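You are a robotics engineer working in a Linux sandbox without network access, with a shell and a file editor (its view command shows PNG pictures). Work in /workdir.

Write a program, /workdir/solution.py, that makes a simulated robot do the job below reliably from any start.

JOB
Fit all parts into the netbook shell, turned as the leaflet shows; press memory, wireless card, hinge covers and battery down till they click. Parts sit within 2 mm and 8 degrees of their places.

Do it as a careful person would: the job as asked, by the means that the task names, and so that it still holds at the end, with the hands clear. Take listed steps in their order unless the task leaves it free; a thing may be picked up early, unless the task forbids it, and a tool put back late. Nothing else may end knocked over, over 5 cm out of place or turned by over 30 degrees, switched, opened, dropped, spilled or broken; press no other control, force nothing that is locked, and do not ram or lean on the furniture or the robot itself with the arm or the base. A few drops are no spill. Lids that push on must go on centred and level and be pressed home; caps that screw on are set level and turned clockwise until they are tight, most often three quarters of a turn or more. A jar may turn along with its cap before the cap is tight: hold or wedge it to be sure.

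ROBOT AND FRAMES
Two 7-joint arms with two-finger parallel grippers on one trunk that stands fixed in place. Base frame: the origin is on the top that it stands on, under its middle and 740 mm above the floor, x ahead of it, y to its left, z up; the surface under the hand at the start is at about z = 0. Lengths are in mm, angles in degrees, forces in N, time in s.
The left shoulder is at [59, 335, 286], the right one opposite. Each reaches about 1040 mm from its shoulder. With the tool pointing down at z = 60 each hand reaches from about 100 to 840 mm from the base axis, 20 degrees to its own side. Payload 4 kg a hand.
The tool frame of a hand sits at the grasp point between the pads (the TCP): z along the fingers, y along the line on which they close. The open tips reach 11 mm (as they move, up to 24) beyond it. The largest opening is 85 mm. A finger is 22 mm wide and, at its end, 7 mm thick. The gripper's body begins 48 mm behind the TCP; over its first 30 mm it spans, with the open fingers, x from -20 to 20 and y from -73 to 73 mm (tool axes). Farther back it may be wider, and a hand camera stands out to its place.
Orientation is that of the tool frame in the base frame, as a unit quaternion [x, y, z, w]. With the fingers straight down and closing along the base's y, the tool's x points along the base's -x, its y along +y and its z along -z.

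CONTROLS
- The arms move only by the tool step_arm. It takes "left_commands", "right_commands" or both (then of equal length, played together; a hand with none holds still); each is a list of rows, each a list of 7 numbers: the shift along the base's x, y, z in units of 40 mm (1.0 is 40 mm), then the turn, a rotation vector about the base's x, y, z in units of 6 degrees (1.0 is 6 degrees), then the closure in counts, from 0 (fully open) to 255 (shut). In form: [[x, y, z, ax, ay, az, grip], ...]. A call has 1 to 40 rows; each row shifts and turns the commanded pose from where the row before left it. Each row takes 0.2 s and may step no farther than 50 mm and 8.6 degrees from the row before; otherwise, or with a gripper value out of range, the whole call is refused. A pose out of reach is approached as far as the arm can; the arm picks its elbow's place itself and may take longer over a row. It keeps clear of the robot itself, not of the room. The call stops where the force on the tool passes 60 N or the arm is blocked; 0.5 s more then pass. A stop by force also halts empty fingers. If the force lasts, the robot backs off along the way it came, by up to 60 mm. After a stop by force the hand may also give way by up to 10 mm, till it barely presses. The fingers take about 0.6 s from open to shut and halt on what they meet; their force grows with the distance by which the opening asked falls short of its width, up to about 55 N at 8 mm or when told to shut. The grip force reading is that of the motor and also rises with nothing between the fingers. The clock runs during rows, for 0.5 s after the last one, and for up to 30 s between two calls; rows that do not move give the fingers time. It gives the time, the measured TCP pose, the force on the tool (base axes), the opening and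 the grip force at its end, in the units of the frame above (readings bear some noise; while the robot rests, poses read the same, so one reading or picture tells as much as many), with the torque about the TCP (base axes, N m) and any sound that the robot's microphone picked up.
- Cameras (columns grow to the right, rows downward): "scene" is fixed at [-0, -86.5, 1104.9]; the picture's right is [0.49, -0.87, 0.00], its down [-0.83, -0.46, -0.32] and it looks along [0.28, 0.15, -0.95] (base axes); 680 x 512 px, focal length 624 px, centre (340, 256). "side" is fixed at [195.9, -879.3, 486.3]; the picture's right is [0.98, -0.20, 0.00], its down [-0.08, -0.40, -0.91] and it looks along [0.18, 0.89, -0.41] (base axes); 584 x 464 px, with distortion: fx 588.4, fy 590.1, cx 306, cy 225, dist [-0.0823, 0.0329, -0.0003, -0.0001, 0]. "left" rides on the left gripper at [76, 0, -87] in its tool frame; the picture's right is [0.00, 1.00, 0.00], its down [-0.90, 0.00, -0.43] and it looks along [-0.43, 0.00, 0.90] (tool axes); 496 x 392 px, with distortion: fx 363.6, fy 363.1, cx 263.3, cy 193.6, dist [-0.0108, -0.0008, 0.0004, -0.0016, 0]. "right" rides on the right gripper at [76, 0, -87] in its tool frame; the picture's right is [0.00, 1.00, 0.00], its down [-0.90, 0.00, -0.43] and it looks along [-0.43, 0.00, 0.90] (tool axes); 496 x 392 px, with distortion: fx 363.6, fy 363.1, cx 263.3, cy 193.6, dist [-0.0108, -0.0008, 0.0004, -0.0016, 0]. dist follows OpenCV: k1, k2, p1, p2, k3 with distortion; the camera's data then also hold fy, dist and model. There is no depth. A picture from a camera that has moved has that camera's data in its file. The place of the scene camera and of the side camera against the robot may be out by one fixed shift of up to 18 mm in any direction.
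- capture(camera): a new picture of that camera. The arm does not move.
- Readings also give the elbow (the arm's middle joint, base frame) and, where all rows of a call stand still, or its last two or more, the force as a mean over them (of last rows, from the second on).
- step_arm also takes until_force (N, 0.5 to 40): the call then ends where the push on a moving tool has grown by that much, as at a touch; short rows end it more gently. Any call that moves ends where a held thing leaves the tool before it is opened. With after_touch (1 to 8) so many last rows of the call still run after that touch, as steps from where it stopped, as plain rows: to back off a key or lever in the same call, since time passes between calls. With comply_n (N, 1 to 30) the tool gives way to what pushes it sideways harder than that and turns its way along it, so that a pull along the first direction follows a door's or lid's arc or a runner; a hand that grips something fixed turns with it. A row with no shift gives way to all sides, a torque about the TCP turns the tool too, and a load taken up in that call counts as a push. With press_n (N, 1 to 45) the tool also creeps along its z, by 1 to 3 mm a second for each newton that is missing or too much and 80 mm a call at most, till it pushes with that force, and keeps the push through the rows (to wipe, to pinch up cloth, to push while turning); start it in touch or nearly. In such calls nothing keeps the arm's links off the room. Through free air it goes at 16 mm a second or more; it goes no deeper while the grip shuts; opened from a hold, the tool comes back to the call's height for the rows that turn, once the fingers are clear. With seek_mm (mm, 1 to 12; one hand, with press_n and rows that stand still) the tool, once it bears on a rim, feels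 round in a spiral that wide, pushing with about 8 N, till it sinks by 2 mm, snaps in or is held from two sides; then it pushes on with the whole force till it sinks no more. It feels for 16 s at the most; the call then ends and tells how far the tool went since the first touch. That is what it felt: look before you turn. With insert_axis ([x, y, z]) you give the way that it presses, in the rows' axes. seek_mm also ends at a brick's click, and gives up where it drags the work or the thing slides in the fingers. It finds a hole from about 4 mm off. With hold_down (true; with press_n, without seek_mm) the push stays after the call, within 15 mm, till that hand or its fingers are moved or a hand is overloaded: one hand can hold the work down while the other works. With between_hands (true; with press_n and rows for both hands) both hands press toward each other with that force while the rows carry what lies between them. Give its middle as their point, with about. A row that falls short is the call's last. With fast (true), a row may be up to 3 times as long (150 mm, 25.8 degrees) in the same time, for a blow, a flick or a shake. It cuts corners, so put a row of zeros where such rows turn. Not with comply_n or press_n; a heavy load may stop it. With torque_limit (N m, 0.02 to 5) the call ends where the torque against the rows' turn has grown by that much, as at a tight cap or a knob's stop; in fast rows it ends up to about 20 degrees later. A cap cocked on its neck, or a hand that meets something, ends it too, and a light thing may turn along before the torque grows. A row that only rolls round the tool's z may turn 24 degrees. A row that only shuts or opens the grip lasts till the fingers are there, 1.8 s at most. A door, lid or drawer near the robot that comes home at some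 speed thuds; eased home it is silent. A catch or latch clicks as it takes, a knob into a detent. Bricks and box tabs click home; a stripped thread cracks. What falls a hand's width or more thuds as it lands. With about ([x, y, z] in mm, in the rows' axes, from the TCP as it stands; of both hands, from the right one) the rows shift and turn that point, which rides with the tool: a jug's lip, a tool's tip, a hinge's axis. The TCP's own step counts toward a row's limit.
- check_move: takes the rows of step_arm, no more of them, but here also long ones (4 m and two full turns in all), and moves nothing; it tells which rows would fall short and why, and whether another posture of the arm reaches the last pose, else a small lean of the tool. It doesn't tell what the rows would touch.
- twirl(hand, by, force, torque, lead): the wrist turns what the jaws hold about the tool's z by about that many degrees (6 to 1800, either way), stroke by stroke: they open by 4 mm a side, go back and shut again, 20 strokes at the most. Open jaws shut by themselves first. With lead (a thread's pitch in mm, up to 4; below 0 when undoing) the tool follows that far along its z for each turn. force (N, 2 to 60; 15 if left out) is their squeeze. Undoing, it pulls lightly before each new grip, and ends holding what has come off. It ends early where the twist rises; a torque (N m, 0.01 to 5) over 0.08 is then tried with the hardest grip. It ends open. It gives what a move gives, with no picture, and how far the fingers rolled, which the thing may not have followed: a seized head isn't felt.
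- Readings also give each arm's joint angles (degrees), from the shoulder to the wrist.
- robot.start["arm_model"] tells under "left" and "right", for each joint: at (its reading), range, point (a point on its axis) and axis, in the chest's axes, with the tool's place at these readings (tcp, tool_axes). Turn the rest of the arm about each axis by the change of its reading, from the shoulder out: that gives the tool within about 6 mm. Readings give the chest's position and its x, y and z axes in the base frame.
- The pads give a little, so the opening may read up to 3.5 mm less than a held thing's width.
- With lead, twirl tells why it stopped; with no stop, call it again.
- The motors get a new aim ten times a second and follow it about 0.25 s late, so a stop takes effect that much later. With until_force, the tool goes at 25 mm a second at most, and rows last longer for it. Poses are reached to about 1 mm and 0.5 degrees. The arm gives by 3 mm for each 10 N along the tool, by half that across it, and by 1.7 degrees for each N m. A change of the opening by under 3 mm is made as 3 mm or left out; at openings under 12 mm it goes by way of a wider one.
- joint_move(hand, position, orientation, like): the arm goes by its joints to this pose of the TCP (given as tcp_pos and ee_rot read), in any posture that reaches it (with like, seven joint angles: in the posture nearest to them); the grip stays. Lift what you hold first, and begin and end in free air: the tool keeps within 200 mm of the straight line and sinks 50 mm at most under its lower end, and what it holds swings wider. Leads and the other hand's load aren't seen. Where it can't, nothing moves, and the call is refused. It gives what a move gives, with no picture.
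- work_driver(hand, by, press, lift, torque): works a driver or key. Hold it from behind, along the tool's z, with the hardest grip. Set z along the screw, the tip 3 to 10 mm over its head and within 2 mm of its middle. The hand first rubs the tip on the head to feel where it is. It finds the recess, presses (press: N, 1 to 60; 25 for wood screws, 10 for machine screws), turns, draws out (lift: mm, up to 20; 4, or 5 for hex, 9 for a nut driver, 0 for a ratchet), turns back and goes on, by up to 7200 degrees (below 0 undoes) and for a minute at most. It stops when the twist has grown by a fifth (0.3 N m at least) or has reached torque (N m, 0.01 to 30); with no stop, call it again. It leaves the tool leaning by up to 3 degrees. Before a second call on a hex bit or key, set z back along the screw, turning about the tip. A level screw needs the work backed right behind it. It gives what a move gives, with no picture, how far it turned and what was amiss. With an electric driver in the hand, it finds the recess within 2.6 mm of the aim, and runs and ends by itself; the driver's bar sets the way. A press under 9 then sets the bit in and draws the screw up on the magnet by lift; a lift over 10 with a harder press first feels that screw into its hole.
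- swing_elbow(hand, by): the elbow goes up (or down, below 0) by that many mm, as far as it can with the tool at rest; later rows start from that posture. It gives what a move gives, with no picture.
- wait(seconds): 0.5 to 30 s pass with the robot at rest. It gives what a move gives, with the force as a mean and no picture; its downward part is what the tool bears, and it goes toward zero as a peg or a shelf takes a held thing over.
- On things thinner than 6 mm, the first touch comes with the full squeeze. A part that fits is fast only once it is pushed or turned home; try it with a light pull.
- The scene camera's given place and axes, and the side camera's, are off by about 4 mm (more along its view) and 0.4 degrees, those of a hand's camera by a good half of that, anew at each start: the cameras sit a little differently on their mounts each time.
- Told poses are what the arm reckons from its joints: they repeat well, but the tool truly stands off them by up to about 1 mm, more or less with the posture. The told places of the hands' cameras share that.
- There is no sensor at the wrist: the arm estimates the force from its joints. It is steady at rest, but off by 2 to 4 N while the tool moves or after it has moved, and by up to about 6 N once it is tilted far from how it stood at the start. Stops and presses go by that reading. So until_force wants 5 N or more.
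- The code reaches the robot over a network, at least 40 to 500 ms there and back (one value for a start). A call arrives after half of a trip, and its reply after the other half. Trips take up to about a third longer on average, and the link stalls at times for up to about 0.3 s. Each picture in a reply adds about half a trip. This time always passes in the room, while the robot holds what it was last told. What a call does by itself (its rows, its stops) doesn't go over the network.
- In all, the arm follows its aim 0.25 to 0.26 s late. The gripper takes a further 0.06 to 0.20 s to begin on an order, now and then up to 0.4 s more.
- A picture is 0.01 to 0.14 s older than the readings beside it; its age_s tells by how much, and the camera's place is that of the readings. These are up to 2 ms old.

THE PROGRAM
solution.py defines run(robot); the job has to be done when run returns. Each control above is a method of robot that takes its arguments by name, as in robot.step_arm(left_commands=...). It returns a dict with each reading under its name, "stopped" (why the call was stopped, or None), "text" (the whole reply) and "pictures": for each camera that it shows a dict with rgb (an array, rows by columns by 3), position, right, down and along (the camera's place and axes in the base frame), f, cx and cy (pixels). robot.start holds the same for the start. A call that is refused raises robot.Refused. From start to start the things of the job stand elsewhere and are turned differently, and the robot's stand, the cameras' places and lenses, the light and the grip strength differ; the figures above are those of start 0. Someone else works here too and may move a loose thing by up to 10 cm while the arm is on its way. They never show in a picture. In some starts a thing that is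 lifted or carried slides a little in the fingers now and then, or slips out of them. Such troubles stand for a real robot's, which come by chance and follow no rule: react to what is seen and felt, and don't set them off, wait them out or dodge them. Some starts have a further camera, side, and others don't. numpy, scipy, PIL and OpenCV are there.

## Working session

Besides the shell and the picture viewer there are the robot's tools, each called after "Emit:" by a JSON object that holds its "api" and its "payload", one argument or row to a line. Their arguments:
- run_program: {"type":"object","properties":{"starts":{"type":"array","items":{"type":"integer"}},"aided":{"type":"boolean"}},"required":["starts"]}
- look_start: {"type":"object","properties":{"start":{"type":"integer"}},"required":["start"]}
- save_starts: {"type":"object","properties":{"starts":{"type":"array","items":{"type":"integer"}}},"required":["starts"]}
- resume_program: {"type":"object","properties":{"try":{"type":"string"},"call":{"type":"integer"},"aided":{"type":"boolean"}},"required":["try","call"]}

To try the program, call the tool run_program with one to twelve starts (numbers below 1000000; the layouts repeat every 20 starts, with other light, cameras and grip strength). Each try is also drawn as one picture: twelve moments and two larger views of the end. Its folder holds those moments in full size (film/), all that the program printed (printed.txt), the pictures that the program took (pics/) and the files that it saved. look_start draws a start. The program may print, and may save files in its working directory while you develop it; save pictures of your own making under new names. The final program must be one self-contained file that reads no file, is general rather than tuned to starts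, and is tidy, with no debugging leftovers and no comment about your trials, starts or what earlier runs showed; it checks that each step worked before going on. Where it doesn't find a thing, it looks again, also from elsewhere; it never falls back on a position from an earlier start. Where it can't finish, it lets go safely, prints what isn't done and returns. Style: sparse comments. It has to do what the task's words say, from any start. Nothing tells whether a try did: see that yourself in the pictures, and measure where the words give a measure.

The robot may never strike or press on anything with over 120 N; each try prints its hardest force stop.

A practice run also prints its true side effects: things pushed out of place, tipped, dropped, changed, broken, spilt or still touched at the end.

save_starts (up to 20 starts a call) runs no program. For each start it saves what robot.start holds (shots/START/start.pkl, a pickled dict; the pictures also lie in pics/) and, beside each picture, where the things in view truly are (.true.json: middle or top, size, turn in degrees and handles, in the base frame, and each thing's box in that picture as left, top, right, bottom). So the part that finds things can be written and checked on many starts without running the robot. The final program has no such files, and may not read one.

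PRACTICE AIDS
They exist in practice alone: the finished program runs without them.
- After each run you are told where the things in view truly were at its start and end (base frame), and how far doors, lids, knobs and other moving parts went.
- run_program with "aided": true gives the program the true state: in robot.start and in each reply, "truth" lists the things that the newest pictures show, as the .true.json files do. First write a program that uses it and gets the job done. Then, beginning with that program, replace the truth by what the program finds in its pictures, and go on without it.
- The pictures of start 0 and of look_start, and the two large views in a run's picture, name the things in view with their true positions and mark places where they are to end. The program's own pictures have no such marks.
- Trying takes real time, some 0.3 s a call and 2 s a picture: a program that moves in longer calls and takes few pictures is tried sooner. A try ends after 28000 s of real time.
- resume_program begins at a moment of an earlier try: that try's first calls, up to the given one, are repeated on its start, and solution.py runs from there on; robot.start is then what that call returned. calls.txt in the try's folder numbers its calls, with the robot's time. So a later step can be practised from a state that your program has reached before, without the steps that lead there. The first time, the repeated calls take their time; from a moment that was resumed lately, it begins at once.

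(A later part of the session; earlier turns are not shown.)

```bash
cd /workdir && ls && wc -l src/*.py solution.py && cat body.py spy.py && cat src/k_job.py
```

```text
X18.pkl
__pycache__
body.py
body_close.py
body_survey.py
body_thin.py
cal.pkl
col.npy
coln.npy
dev.py
ed.py
ex.py
fake.py
gains.pkl
geo.py
k1.py
k2.py
k3.py
kin.py
lg.py
m2.py
m3.py
m4.py
m5.py
m6.py
m7.py
m_shell.py
mk.sh
mounts.pkl
old
par_shell.pkl
par_shell2.pkl
pics
runs
rv.py
s1.py
s10.py
s11.py
s2.py
s3.py
s4.py
s5.py
s6.py
s7.py
s8.py
s9.py
shots
solution.py
spy.py
src
start0
sv.py
t1.py
t10.py
t11.py
t12.py
t13.py
t2.py
t3.py
t3d.py
t4.py
t5.py
t6.py
t7.py
t8.py
t9.py
v
   219 src/a_base.py
    45 src/b_stuff.py
   224 src/c_models.py
   217 src/d_view.py
   141 src/f_bench.py
   407 src/g_arm.py
   220 src/h_plan.py
    94 src/i_find.py
   230 src/i_search.py
   202 src/j_scout.py
   352 src/k_job.py
  2399 solution.py
  4750 total
import traceback
def run(robot):
    global SPY
    SPY=robot=Spy(robot)
    job=robot.job=Job(robot)
    try: job.work()
    except Exception as error: note(traceback.format_exc());print('EXC',repr(error))
    try: job.withdraw()
    except Exception as error: note(traceback.format_exc());print('EXC',repr(error))
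    print(job.undone() or 'done');robot.save()

import pickle, time
class Spy:
    """dev only: logs calls and keeps pictures"""
    def __init__(s, robot):
        s.r = robot; s.start = robot.start; s.Refused = robot.Refused; s.shots = []; s.n = 0; s.tag = ''; s.job = None; s.last = robot.start
        s.log = open('log.txt', 'w'); s.t0 = time.time()
    def note(s, *a):
        with np.printoptions(precision=2, suppress=True, linewidth=250): print(*a, file=s.log, flush=True)
    def save(s): pickle.dump(s.shots, open('shots.pkl', 'wb'))
    def __getattr__(s, name):
        def call(**kw):
            s.n += 1
            try: r = getattr(s.r, name)(**kw)
            except s.Refused as e:
                s.note('  #%d %s REFUSED %s' % (s.n, name, e)); raise
            if name == 'capture':
                h = kw['camera']; c = dict(r['pictures'][h]); c['rgb'] = None
                if s.job: c.update(things=[(t.kind.name, t.pose, bool(t.seat)) for t in s.job.bench.things], cal={a.side: (a.mount, a.gain) for a in s.job.hands}, hold=[(a.held.kind.name, a.hold) for a in s.job.hands if a.held], table=s.job.bench.table, joints={a.side: a.joints for a in s.job.hands})
                c.update(tag=s.tag, hand=h, n=s.n, truth=r.get('truth'), width=s.last.get(h + '_grip_width'))
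                s.shots.append(c); len(s.shots) % 20 or s.save(); s.note('  #%d pic %d %s %s' % (s.n, len(s.shots) - 1, h, s.tag))
            elif name == 'check_move': s.note('  #%d check' % s.n, r['text'].replace('\n', ' | ')[:400])
            else:
                s.last = r; h = kw.get('hand') or ('left' if 'left_commands' in kw else 'right')
                extra = [l for l in r['text'].split('\n') if not l.startswith(('left_', 'right_', 'chest', 't:', 'left joints', 'right joints'))]
                rows = kw.get(h + '_commands', [])
                s.note('  #%d t%.0f %s %s' % (s.n, r['t'], name[:4], h[0]), len(rows), 'g%s' % (rows[-1][6] if rows else ''), r[h + '_tcp_pos'], 'F', r[h + '_force'], 'w', r[h + '_grip_width'], r[h + '_finger_force'],
                       'q', [round(q) for q in r[h + '_joint angles']], {k: v for k, v in kw.items() if 'commands' not in k} or '', extra or '')
            return r
        return call
SPY = None
def note(*a):
    if SPY is None or a[0] is None: return
    a = list(a)
    if len(a) == 3 and isinstance(a[1], Fit): a = [a[0], 's%.2f n%d' % (a[1].score, a[1].count), twist_between(a[2], a[1].pose)]
    SPY.note(*a)
def tag(t):
    if SPY: SPY.tag = t


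# ---------------------------------------------------------------- the job

class Job(Scout):
    def put(self, thing, pose):
        """Notes a new pose, for thing and for all that is seated on it."""
        change = pose @ inv(thing.pose)
        thing.pose = pose
        for other in self.bench.things:
            if other.seat and other.seat.on.thing is thing:
                self.put(other, change @ other.pose)

    def track(self, seat, views, spreads=(6, 3, 1.5, 1)):
        """Refits the shell, and what bears seat; tells whether the shell is about where it was."""
        shell = self.shell.thing
        level = flat(*shell.pose[:3, 3], yaw_of(shell.pose))
        fit = self.refit(shell, views, spreads, (4, 4, 0.7, 0.15, 0.15, 2), prior=level)
        note('shell', fit, shell.pose)
        if fit.score < 0.33:
            return False
        self.put(shell, fit.pose)
        if seat.on and seat.on.on:
            base = seat.on.thing
            slack = 0.5, 0.5, 0.15, 0.1, 0.1, 25 / base.kind.model.radius
            fit = self.refit(base, views, (2, 1), slack, prior=seat.on.nearest(base.pose))
            note('base', fit, seat.on.nearest(base.pose))
            self.put(base, fit.pose)
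        return True

    def find_shell_again(self, hand):
        shell = self.shell.thing
        for pose in (shell.pose, shell.pose @ flat(0, -100)):
            tag('shell again')
            view = hand.glance(pose[:3, 3], 420, side=UP)
            if view and not self.track(self.shell, [view]):
                guess = guess_shell(self.bench, [view])
                self.put(shell, guess @ flat(0, 0, 0, 180 * (guess[:2, 0] @ pose[:2, 0] < 0)))
            if view and self.track(self.shell, [view], (8, 5, 3, 1.5, 1)):
                return
        raise Stuck('the shell is no longer to be seen')

    def reach_for(self, thing, plan, views):
        """Brings the open fingers over thing, having looked at it with their own camera; tells whether the arm could."""
        hand = self.use(plan.hand)
        tag('own view')
        for _ in range(2 - sum(view.side == hand.side for view in views)):
            views += filter(None, [hand.glance(thing.middle, thing.range, [view for view in views if view.side == hand.side])])
        hand.open_to(plan.width + 2 * plan.spare)
        tool = thing.pose @ plan.grasp
        stops = [backed(tool, 15), tool, raised(tool, 30)]
        return hand.travel(hand.lifted(backed(tool, 30), thing.middle[2] + 22)) and hand.foresees(stops) and hand.can(stops)

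    def take(self, thing, plan, views):
        """Grips thing and lifts it; tells whether it is held."""
        hand = plan.hand
        tag('pregrasp')
        view, before = hand.look(), thing.middle
        own = [other for other in views if other.side == hand.side] + [view]
        if min(self.touch_up(thing, pictures) for pictures in (own, [view])) < 0.3 or norm(thing.middle - before) > 4:
            return False
        tool = thing.pose @ plan.grasp
        near = backed(tool, max(0.0, tip_reach(plan.width) - apply(inv(tool), thing.kind.model.corners)[:, 2].min()) + 3)
        near = max(near, backed(tool, 14), key=lambda T: T[:3, 3] @ tool[:3, 2])
        hand.move(hand.command_for(backed(near, 6)), hand.command_for(near), step=12)
        for share in (1.0, 0.6):
            if norm((inv(near) @ hand.pose)[:2, 3]) > 0.6:
                hand.home_in(near, share)
        short = hand.feel(tool, tool[:3, 2], 8)
        note('at grasp', twist_between(tool, hand.pose))
        if short < 2:
            hand.jaws(plan.width - 8)
        if not -5 < hand.width - plan.width < 1.5:
            hand.jaws(plan.width + 2 * plan.spare)
            hand.move(backed(hand.goal, 30), step=15)
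            return False
        hold, pinch = inv(hand.pose) @ thing.pose, apply(plan.grasp, UP * tip_reach(plan.width))
        squared = turn_onto(hold[:3, :3] @ plan.grasp[:3, 1], [0, 1, 0]) @ hold[:3, :3]
        hand.hold = hand.grasped = frame(squared, apply(hold, pinch) * [1, 0, 1] - squared @ pinch)
        hand.held, hand.part_width, hand.grip_width, hand.clearest = thing, plan.width, hand.width, 0.0
        if self.bench.gap_under(thing.kind, thing.pose) > 3 or tilt_of(thing.pose) > 3:
            self.bench.uneven[self.bench.cells(thing.cloud())] = True
        hand.move(raised(hand.goal, 6), hand.lifted(raised(hand.goal, 20)), step=12)
        return True

    def in_hand(self, hand):
        """Refits the held thing's pose in the fingers, allowing for a slide if it fits badly; returns the picture."""
        thing, view = hand.held, hand.look()
        tips = frame(None, UP * tip_reach(hand.part_width))

        def fitted(start, prior, slack):
            return self.refit(thing, [view], (4, 2, 1), stiffness_in(prior, tips[:3, 3], slack), view.tool @ start, view.tool @ prior)

        fit = fitted(hand.hold, hand.grasped, (1.5, 0.3, 0.4, 0.4, thing.kind.model.radius / 30, 0.7))
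        free = fitted(hand.hold, hand.grasped, (4, 0.3, 3, 0.4, 8, 0.7))
        note('in hand', fit, view.tool @ hand.grasped)
        note('   free', free, view.tool @ hand.grasped)
        if fit.score < max(0.4, 0.8 * hand.clearest):
            slides = [nudged(tips, [x, 0, z, 0, pitch, 0]) @ inv(tips) @ hand.grasped
                      for x, z, pitch in itertools.product((-4, 0, 4), (0, 4), (-12, 0, 12))]
            free = max([free] + [fitted(T, T, (4, 0.3, 3, 0.4, 8, 0.7)) for T in slides], key=lambda other: other.score)
            note('   slid', free, view.tool @ hand.grasped)
        if free.score > fit.score + 0.08:
            fit, hand.grasped = free, inv(view.tool) @ free.pose
        thing.pose, hand.hold, hand.clearest = fit.pose, inv(view.tool) @ fit.pose, max(hand.clearest, fit.score)
        return view

    def let_go(self, hand):
        thing, hand.held = hand.held, None
        thing.pose = hand.pose @ hand.hold
        hand.move(frame(hand.goal[:3, :3], [*hand.goal[:2, 3], max(hand.goal[2, 3], hand.pose[2, 3] - 0.5)]), rest=0)
        hand.jaws(hand.part_width + 2 * RELEASE)
        away = backed(hand.goal, 14)
        hand.move(away, hand.lifted(away), step=12)

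    def set_down(self, hand, target):
        """Tells whether it could set the held thing down like this."""
        if not hand.travel(hand.lifted(target @ inv(hand.hold))):
            return False
        tag('set down')
        self.in_hand(hand)
        end = target @ inv(hand.hold)
        hand.move(hand.command_for(raised(end, 6)), step=15)
        hand.feel(raised(end, -1.5), -UP, 7)
        self.let_go(hand)
        return True

    def put_aside(self, hand, origin=None):
        """Sets the held thing down where it came from, or else in a free spot, or else right where it is."""
        bench, thing = self.bench, hand.held
        hand.move(hand.lifted(hand.goal), step=12)
        if origin is not None and norm((origin - self.shell.thing.pose)[:2, 3]) > 150 and self.set_down(hand, origin):
            return
        spots = free_spots(bench, bench.heights(thing), self.hands, hand, thing, self.shell.thing.middle)
        for (_, spot), yaw in itertools.product(spots, (0, 60, -60)):
            if self.set_down(hand, lying(thing.kind, rz(yaw) @ (hand.goal @ hand.hold)[:3, :3], spot)):
                return
        hand.feel(raised(hand.pose, -CRUISE - 3), -UP, 7)
        self.let_go(hand)

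    def align(self, hand, plan):
        """Brings the held part just above its seat, by sight; returns the tool's pose with the part in the seat."""
        seat, corners = plan.seat, hand.held.kind.model.corners
        hover = seat.rim + 1.5
        end = seat.nearest(plan.target) @ inv(hand.hold)
        hand.move(hand.command_for(raised(end, hover + 6)), hand.command_for(raised(end, hover)), step=12)
        for k in range(7):
            tag('hover')
            self.track(seat, [self.in_hand(hand)], (3, 1.5, 1))
            place = seat.nearest(plan.target)
            end, off = place @ inv(hand.hold), apply(hand.pose @ hand.hold, corners) - apply(raised(place, hover), corners)
            note('off', off.mean(0), np.abs(off).max(0))
            if np.linalg.norm(off[:, :2], axis=1).max() < 0.35 + 0.06 * k:
                break
            hand.home_in(raised(end, hover), 0.6 if k and norm(off.mean(0)) < 1.2 else 1.0)
        return end

    def insert(self, hand, plan):
        """Lowers the held part into its seat and lets go; tells whether it went in."""
        seat = plan.seat
        for _ in range(2):
            if not hand.travel(hand.lifted(seat.nearest(plan.target) @ inv(hand.hold))):
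                return False
            tag('carry')
            if self.track(seat, [self.in_hand(hand)]):
                break
            self.find_shell_again(hand)
        allowed = max(plan.drop + 1.6, seat.rim - 6)
        hand.heard = ''
        for attempt in range(3):
            end = self.align(hand, plan)
            short = hand.feel(raised(end, plan.drop - 1), -UP, 9) + plan.drop - 1
            note('down', short, (hand.pose - end)[:3, 3], hand.force)
            if short > allowed and attempt:
                hand.seek(9)
                short = hand.pose[2, 3] - end[2, 3]
                note('sought', short, (hand.pose - end)[:3, 3], hand.force)
            if short < allowed:
                seat.clicked = 'snap' in hand.heard
                self.let_go(hand)
                return True
            hand.move(raised(hand.goal, seat.rim + 6 - short), step=6)
        return False

    def sits(self, seat, views):
        """Whether these pictures show the seat's part in it."""
        thing = seat.thing
        place = seat.nearest(thing.pose)
        fit = self.refit(thing, views, (4, 2, 1), (2, 2, 2, 3, 3, 3), place)
        good = fit.score > 0.33 and seat.takes(fit.pose)
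        note(('sits ' if good else 'SITS NOT ') + thing.kind.name, fit, place)
        self.put(thing, place if good else fit.pose)
        return good

    def check(self, seat):
        """Looks closely at a seated part, and counts it as loose again if it isn't in its place."""
        tag('check ' + seat.kind.name)
        views = []
        for _ in range(2):
            views += self.views_of(seat.thing.middle, seat.thing.range, 2)
            if not self.track(seat, views):
                self.find_shell_again(min(self.hands, key=lambda hand: hand.parked))
                views = []
            elif self.sits(seat, views):
                return
        self.vacate(seat)

    def vacate(self, seat):
        for other in self.seats:
            if other.on is seat and other.thing:
                self.vacate(other)
        seat.thing.seat, seat.thing, seat.clicked = None, None, False

    def plan_for(self, thing, seat, penalties):
        """A plan for thing, or else for a neighbour that is in its way, with the thing that it is for."""
        bench = self.bench
        near = np.linalg.norm(bench.grid - thing.middle[:2], axis=-1) < thing.kind.model.radius + 40
        for doubted in (False, near & (bench.hull < bench.table + 30)):
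            bench.hull = np.where(doubted, bench.table, bench.hull)
            planner = Planner(bench, self.hands, thing, penalties)
            plan = planner.straight(seat) or planner.detour(seat)
            if plan:
                return thing, plan
        for other in sorted(bench.loose(), key=lambda other: norm(other.middle - thing.middle) - other.kind.model.radius)[1:3]:
            plan = Planner(bench, self.hands, other, penalties).detour(seat)
            if plan:
                return other, plan
        return thing, None

    def handle(self, thing, seat, views, penalties):
        """Takes thing to its seat, or a step nearer to it."""
        for _ in range(8):
            taken, plan = self.plan_for(thing, seat, penalties)
            note('PLAN', taken.kind.name, plan and (plan.hand.side, plan.family, round(plan.cost, 1), plan.width, plan.spare, round(plan.drop, 1), 'seat' if plan.seat else plan.target[:3, 3], plan.grasp[:3, 3], round(lean_of(taken.pose @ plan.grasp)), round(lean_of(plan.target @ plan.grasp))))
            if not plan:
                return
            if taken is not thing:
                views = self.inspect(taken)
            if views and self.reach_for(taken, plan, views):
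                break
            note('BARRED')
            penalties[plan.hand, plan.family] += 10
            penalties[plan.hand] += 1
        else:
            return
        hand, origin = plan.hand, taken.pose
        try:
            if not self.take(taken, plan, views):
                note('NOT TAKEN')
            elif not (self.insert(hand, plan) if plan.seat else self.set_down(hand, plan.target)):
                note('PUT ASIDE')
                penalties[hand, plan.family] += 3
                self.put_aside(hand, origin)
            elif plan.seat:
                seat.thing, thing.seat = thing, seat
                self.check(seat)
        except Slipped:
            note('SLIPPED')
            self.let_go(hand)
            spot = taken.middle
            spot[2] = min(self.bench.heights(taken)[self.bench.cells(spot)], spot[2])
            taken.pose = lying(taken.kind, taken.pose[:3, :3], spot)
        penalties[hand, plan.family] += 1

    def fill(self, seat):
        goal, penalties, searches = seat.poses()[0][:3, 3], collections.Counter(), 0
        note('==== FILL', seat.kind.name)
        for _ in range(9):
            parts = [thing for thing in self.bench.loose() if thing.kind is seat.kind]
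            if seat.thing or (not parts and searches == 2):
                return
            if not parts:
                searches += 1
                self.search(seat.kind)
                continue
            thing = min(parts, key=lambda part: norm(part.middle - goal))
            views = self.inspect(thing, goal)
            if views and thing.kind is seat.kind:
                if norm(thing.pose[:3, 3] - goal) < 25 and self.track(seat, views) and seat.takes(thing.pose):
                    seat.thing, thing.seat = thing, seat
                    self.put(thing, seat.nearest(thing.pose))
                else:
                    self.handle(thing, seat, views, penalties)

    def press(self, seat, along):
        """Presses a seated part down with shut fingers until it clicks; along is where, as a share of its length."""
        thing, model = seat.thing, seat.kind.model
        note('==== PRESS', seat.kind.name)

        def tool(yaw):
            # The wireless card lies at the edge of the board's supports, so it is pressed a little toward them.
            spot = apply(thing.pose, [along * model.size[0], 0, model.high[2]] - np.array([2, 2, 0]) * (seat.kind is WIRELESS))
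            return frame(tool_turn(yaw_of(thing.pose) + yaw), spot + UP * tip_reach(0))

        def effort(option):
            hand, T = option[0], tool(option[1])
            return hand.strain(T) + 2 * hand.parked + abs(hand.posture(T).winding - hand.posture(hand.goal).winding) / 120

        for hand, yaw in sorted(itertools.product(self.hands, (0, 90, 180, 270)), key=effort):
            self.use(hand).open_to(0)
            tag('press')
            if hand.travel(hand.lifted(tool(yaw))) and self.track(seat, [hand.look()]):
                break
        else:
            return
        hand.move(hand.command_for(raised(tool(yaw), 8)), step=12)
        hand.move(hand.command_for(raised(tool(yaw), 1)), step=4)
        hand.heard, rest = '', hand.force[2]
        for _ in range(12):
            free = hand.move(raised(hand.goal, -2), rest=2)
            note('press', (hand.pose - tool(yaw))[:3, 3], hand.force)
            seat.clicked = 'snap' in hand.heard
            if seat.clicked or not free or abs(hand.force[2] - rest) > 46 or hand.pose[2, 3] < tool(yaw)[2, 3] - 5:
                break
        above = shifted(hand.goal, UP * (hand.pose[2, 3] + 6 - hand.goal[2, 3]))
        hand.move(above, hand.lifted(above), step=12)

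    def review(self):
        """Looks at the whole shell once more, and more closely at each part that seems amiss."""
        tag('review')
        views = self.views_of(self.shell.thing.middle, 270, 4)
        self.track(self.shell, views)
        for seat in self.seats:
            if seat.thing and not self.sits(seat, views):
                self.check(seat)

    def undone(self):
        return ([f'{seat.kind.name} not fitted' for seat in self.seats if not seat.thing]
                + [f'{seat.kind.name} not clicked' for seat in self.seats
                   if seat.thing and seat.kind in CLICKING and not seat.clicked])

    def work(self):
        self.survey()
        for _ in range(3):
            for seat in self.seats:
                if not seat.thing and seat.on.thing:
                    self.fill(seat)
            for kind, seat, along in itertools.product(CLICKING, self.seats, (0, -0.2, 0.2)):
                if seat.kind is kind and seat.thing and not seat.clicked:
                    self.press(seat, along)
            self.review()
            if not self.undone():
                return

    def withdraw(self):
        for hand in sorted(self.hands, key=lambda hand: not hand.held):
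            try:
                if hand.held:
                    self.put_aside(hand)
            except Slipped:
                self.let_go(hand)
            hand.park()
```

Emit:
{"api": "run_program", "payload": {
  "starts": [0,2,4,6]
}}

```text
start 0: the program ran to its end; ended at 1925 s after 1211 calls; force stops 0; side effects: none; picture: runs/014_start0/film.png
truly, at the start (base frame, mm): green main board middle [451.0, 347.0, 16.0], turned -20.0 degrees; coin cell middle [196.0, 315.0, 18.0], turned -90.0 degrees; copper heat sink middle [415.0, 186.0, 14.0], turned 170.0 degrees; flat fan middle [327.0, 321.0, 14.0], turned -101.0 degrees; port board middle [409.0, -254.0, 19.0], turned -136.0 degrees; flash drive middle [436.0, -205.0, 13.0], turned -94.0 degrees; card reader middle [351.0, -198.0, 14.0], turned -110.0 degrees; charging inlet middle [339.0, -298.0, 16.0], turned -108.0 degrees; netbook speaker middle [126.0, 272.0, 8.0], turned -176.0 degrees; drive buffer middle [462.0, -327.0, 15.0], turned 0.0 degrees; lid hinge middle [483.0, 7.0, 14.0], turned 2.0 degrees; netbook speaker middle [44.0, 83.0, 8.0], turned -50.0 degrees; drive buffer middle [492.0, -363.0, 7.0], turned -107.0 degrees; lid hinge middle [274.0, -279.0, 17.0], turned 80.0 degrees; blue memory module middle [256.0, 290.0, 17.0], turned -90.0 degrees; wireless card middle [259.0, 200.0, 17.0], turned -84.0 degrees
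truly, at the end (base frame, mm): green main board middle [345.0, 57.0, 22.0], turned -90.0 degrees; coin cell middle [321.0, 89.0, 20.0], turned -95.0 degrees; copper heat sink middle [362.0, 78.0, 23.0], turned 90.0 degrees; flat fan middle [362.0, -49.0, 17.0], turned 180.0 degrees; port board middle [329.0, -99.0, 20.0], turned -89.0 degrees; flash drive middle [289.0, -52.0, 16.0], turned -90.0 degrees; card reader middle [281.0, 53.0, 17.0], turned -90.0 degrees; charging inlet middle [373.0, -114.0, 19.0], turned -90.0 degrees; netbook speaker middle [282.0, 117.0, 19.0], turned 90.0 degrees; drive buffer middle [289.0, -16.0, 18.0], turned 57.0 degrees; lid hinge middle [415.0, 117.0, 20.0], turned -90.0 degrees; netbook speaker middle [282.0, -111.0, 19.0], turned -90.0 degrees; drive buffer middle [289.0, -88.0, 18.0], turned -64.0 degrees; lid hinge middle [415.0, -111.0, 20.0], turned 90.0 degrees; blue memory module middle [321.0, 33.0, 20.0], turned -90.0 degrees; wireless card middle [367.0, 11.0, 20.0], turned -90.0 degrees
done

start 2: the program ran to its end; ended at 2843 s after 1841 calls; force stops 2, the hardest at 69 N; side effects: none; picture: runs/014_start2/film.png
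truly, at the start (base frame, mm): green main board middle [471.0, 353.0, 16.0], turned 75.0 degrees; coin cell middle [196.0, 315.0, 18.0], turned -90.0 degrees; copper heat sink middle [323.0, 212.0, 14.0], turned -95.0 degrees; flat fan middle [340.0, 290.0, 14.0], turned 6.0 degrees; port board middle [450.0, -296.0, 21.0], turned -135.0 degrees; flash drive middle [449.0, -223.0, 13.0], turned -88.0 degrees; card reader middle [364.0, -168.0, 14.0], turned 46.0 degrees; charging inlet middle [489.0, -364.0, 8.0], turned -46.0 degrees; netbook speaker middle [79.0, 168.0, 8.0], turned -42.0 degrees; drive buffer middle [437.0, -364.0, 7.0], turned 61.0 degrees; lid hinge middle [299.0, -190.0, 17.0], turned -95.0 degrees; netbook speaker middle [189.0, 260.0, 16.0], turned -140.0 degrees; drive buffer middle [409.0, -358.0, 5.0], turned -180.0 degrees; lid hinge middle [266.0, -271.0, 17.0], turned -58.0 degrees; blue memory module middle [256.0, 290.0, 17.0], turned -90.0 degrees; wireless card middle [259.0, 200.0, 17.0], turned -84.0 degrees
truly, at the end (base frame, mm): green main board middle [339.0, 44.0, 22.0], turned -89.0 degrees; coin cell middle [315.0, 75.0, 20.0], turned -108.0 degrees; copper heat sink middle [356.0, 67.0, 23.0], turned -89.0 degrees; flat fan middle [358.0, -61.0, 17.0], turned 1.0 degrees; port board middle [326.0, -111.0, 20.0], turned -89.0 degrees; flash drive middle [285.0, -64.0, 16.0], turned -89.0 degrees; card reader middle [275.0, 41.0, 17.0], turned 91.0 degrees; charging inlet middle [370.0, -125.0, 19.0], turned 91.0 degrees; netbook speaker middle [278.0, -124.0, 19.0], turned -89.0 degrees; drive buffer middle [284.0, -29.0, 18.0], turned 128.0 degrees; lid hinge middle [409.0, 106.0, 20.0], turned -89.0 degrees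; netbook speaker middle [276.0, 105.0, 19.0], turned -89.0 degrees; drive buffer middle [285.0, -100.0, 18.0], turned -112.0 degrees; lid hinge middle [411.0, -121.0, 20.0], turned -89.0 degrees; blue memory module middle [316.0, 20.0, 20.0], turned -89.0 degrees; wireless card middle [362.0, -2.0, 20.0], turned -89.0 degrees
done

start 4: the program ran to its end; ended at 1647 s after 1066 calls; force stops 0; side effects: none; picture: runs/014_start4/film.png
truly, at the start (base frame, mm): green main board middle [493.0, 277.0, 19.0], turned -124.0 degrees; coin cell middle [246.0, 265.0, 18.0], turned -90.0 degrees; copper heat sink middle [373.0, 162.0, 14.0], turned -95.0 degrees; flat fan middle [376.0, 304.0, 13.0], turned 83.0 degrees; port board middle [515.0, -324.0, 17.0], turned -122.0 degrees; flash drive middle [486.0, -255.0, 13.0], turned -94.0 degrees; card reader middle [530.0, -127.0, 12.0], turned 180.0 degrees; charging inlet middle [357.0, -306.0, 16.0], turned 169.0 degrees; netbook speaker middle [119.0, 155.0, 8.0], turned 40.0 degrees; drive buffer middle [315.0, -283.0, 15.0], turned -159.0 degrees; lid hinge middle [534.0, -188.0, 14.0], turned -10.0 degrees; netbook speaker middle [165.0, 275.0, 8.0], turned -5.0 degrees; drive buffer middle [373.0, -414.0, 7.0], turned -85.0 degrees; lid hinge middle [323.0, -369.0, 17.0], turned 108.0 degrees; blue memory module middle [306.0, 240.0, 17.0], turned -90.0 degrees; wireless card middle [309.0, 150.0, 17.0], turned -84.0 degrees
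truly, at the end (base frame, mm): green main board middle [397.0, 6.0, 22.0], turned -90.0 degrees; coin cell middle [373.0, 38.0, 20.0], turned -116.0 degrees; copper heat sink middle [414.0, 27.0, 23.0], turned -90.0 degrees; flat fan middle [414.0, -100.0, 17.0], turned 0.0 degrees; port board middle [382.0, -150.0, 20.0], turned -90.0 degrees; flash drive middle [341.0, -103.0, 16.0], turned -90.0 degrees; card reader middle [333.0, 2.0, 17.0], turned 90.0 degrees; charging inlet middle [425.0, -165.0, 19.0], turned -90.0 degrees; netbook speaker middle [334.0, 66.0, 19.0], turned 90.0 degrees; drive buffer middle [341.0, -67.0, 18.0], turned -76.0 degrees; lid hinge middle [466.0, 66.0, 20.0], turned 90.0 degrees; netbook speaker middle [334.0, -162.0, 19.0], turned 90.0 degrees; drive buffer middle [341.0, -139.0, 18.0], turned -29.0 degrees; lid hinge middle [467.0, -161.0, 20.0], turned 89.0 degrees; blue memory module middle [372.0, -18.0, 20.0], turned -90.0 degrees; wireless card middle [418.0, -40.0, 20.0], turned -90.0 degrees
done

start 6: the program ran to its end; ended at 1464 s after 1027 calls; force stops 0; side effects: none; picture: runs/014_start6/film.png
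truly, at the start (base frame, mm): green main board middle [487.0, 252.0, 15.0], turned 174.0 degrees; coin cell middle [246.0, 215.0, 18.0], turned -90.0 degrees; copper heat sink middle [380.0, 85.0, 14.0], turned -178.0 degrees; flat fan middle [371.0, 205.0, 14.0], turned -86.0 degrees; port board middle [334.0, -433.0, 14.0], turned -20.0 degrees; flash drive middle [486.0, -305.0, 13.0], turned -94.0 degrees; card reader middle [428.0, -284.0, 14.0], turned 5.0 degrees; charging inlet middle [446.0, -466.0, 8.0], turned -76.0 degrees; netbook speaker middle [180.0, 94.0, 8.0], turned 55.0 degrees; drive buffer middle [325.0, -358.0, 15.0], turned 179.0 degrees; lid hinge middle [371.0, -311.0, 17.0], turned 82.0 degrees; netbook speaker middle [135.0, 142.0, 8.0], turned -177.0 degrees; drive buffer middle [413.0, -412.0, 15.0], turned 134.0 degrees; lid hinge middle [501.0, -463.0, 14.0], turned 132.0 degrees; blue memory module middle [306.0, 190.0, 17.0], turned -90.0 degrees; wireless card middle [309.0, 100.0, 17.0], turned -84.0 degrees
truly, at the end (base frame, mm): green main board middle [400.0, -46.0, 22.0], turned -90.0 degrees; coin cell middle [376.0, -14.0, 20.0], turned -126.0 degrees; copper heat sink middle [417.0, -24.0, 23.0], turned -90.0 degrees; flat fan middle [416.0, -151.0, 17.0], turned -90.0 degrees; port board middle [382.0, -202.0, 20.0], turned -90.0 degrees; flash drive middle [343.0, -154.0, 16.0], turned -90.0 degrees; card reader middle [335.0, -49.0, 17.0], turned 90.0 degrees; charging inlet middle [427.0, -217.0, 19.0], turned -90.0 degrees; netbook speaker middle [336.0, 15.0, 19.0], turned 90.0 degrees; drive buffer middle [343.0, -118.0, 18.0], turned -112.0 degrees; lid hinge middle [469.0, 14.0, 20.0], turned 90.0 degrees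; netbook speaker middle [336.0, -214.0, 19.0], turned 90.0 degrees; drive buffer middle [343.0, -190.0, 18.0], turned 170.0 degrees; lid hinge middle [469.0, -213.0, 20.0], turned -90.0 degrees; blue memory module middle [375.0, -70.0, 20.0], turned -91.0 degrees; wireless card middle [421.0, -92.0, 20.0], turned -90.0 degrees
done
```

View /workdir/runs/014_start0/film.png

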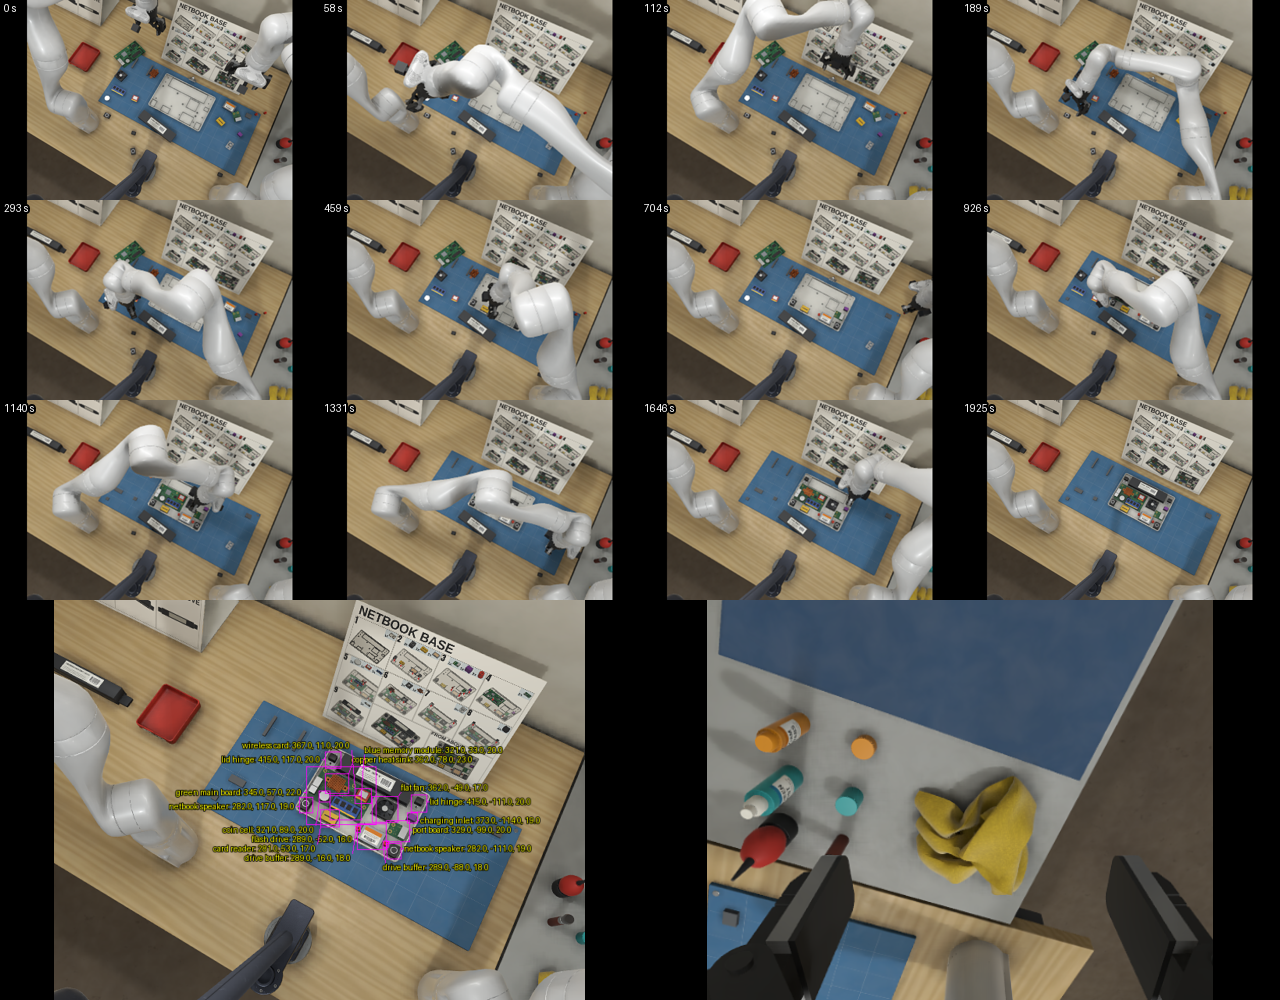

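```bash
cd /workdir; ls runs/014_start0 runs/014_start0/film
```

```text
runs/014_start0:
calls.txt
film
film.png
log.txt
pics
printed.txt
shots.pkl
solution.py

runs/014_start0/film:
00_0s.png
01_58s.png
02_112s.png
03_189s.png
04_293s.png
05_459s.png
06_704s.png
07_926s.png
08_1140s.png
09_1331s.png
10_1646s.png
11_1925s.png
```

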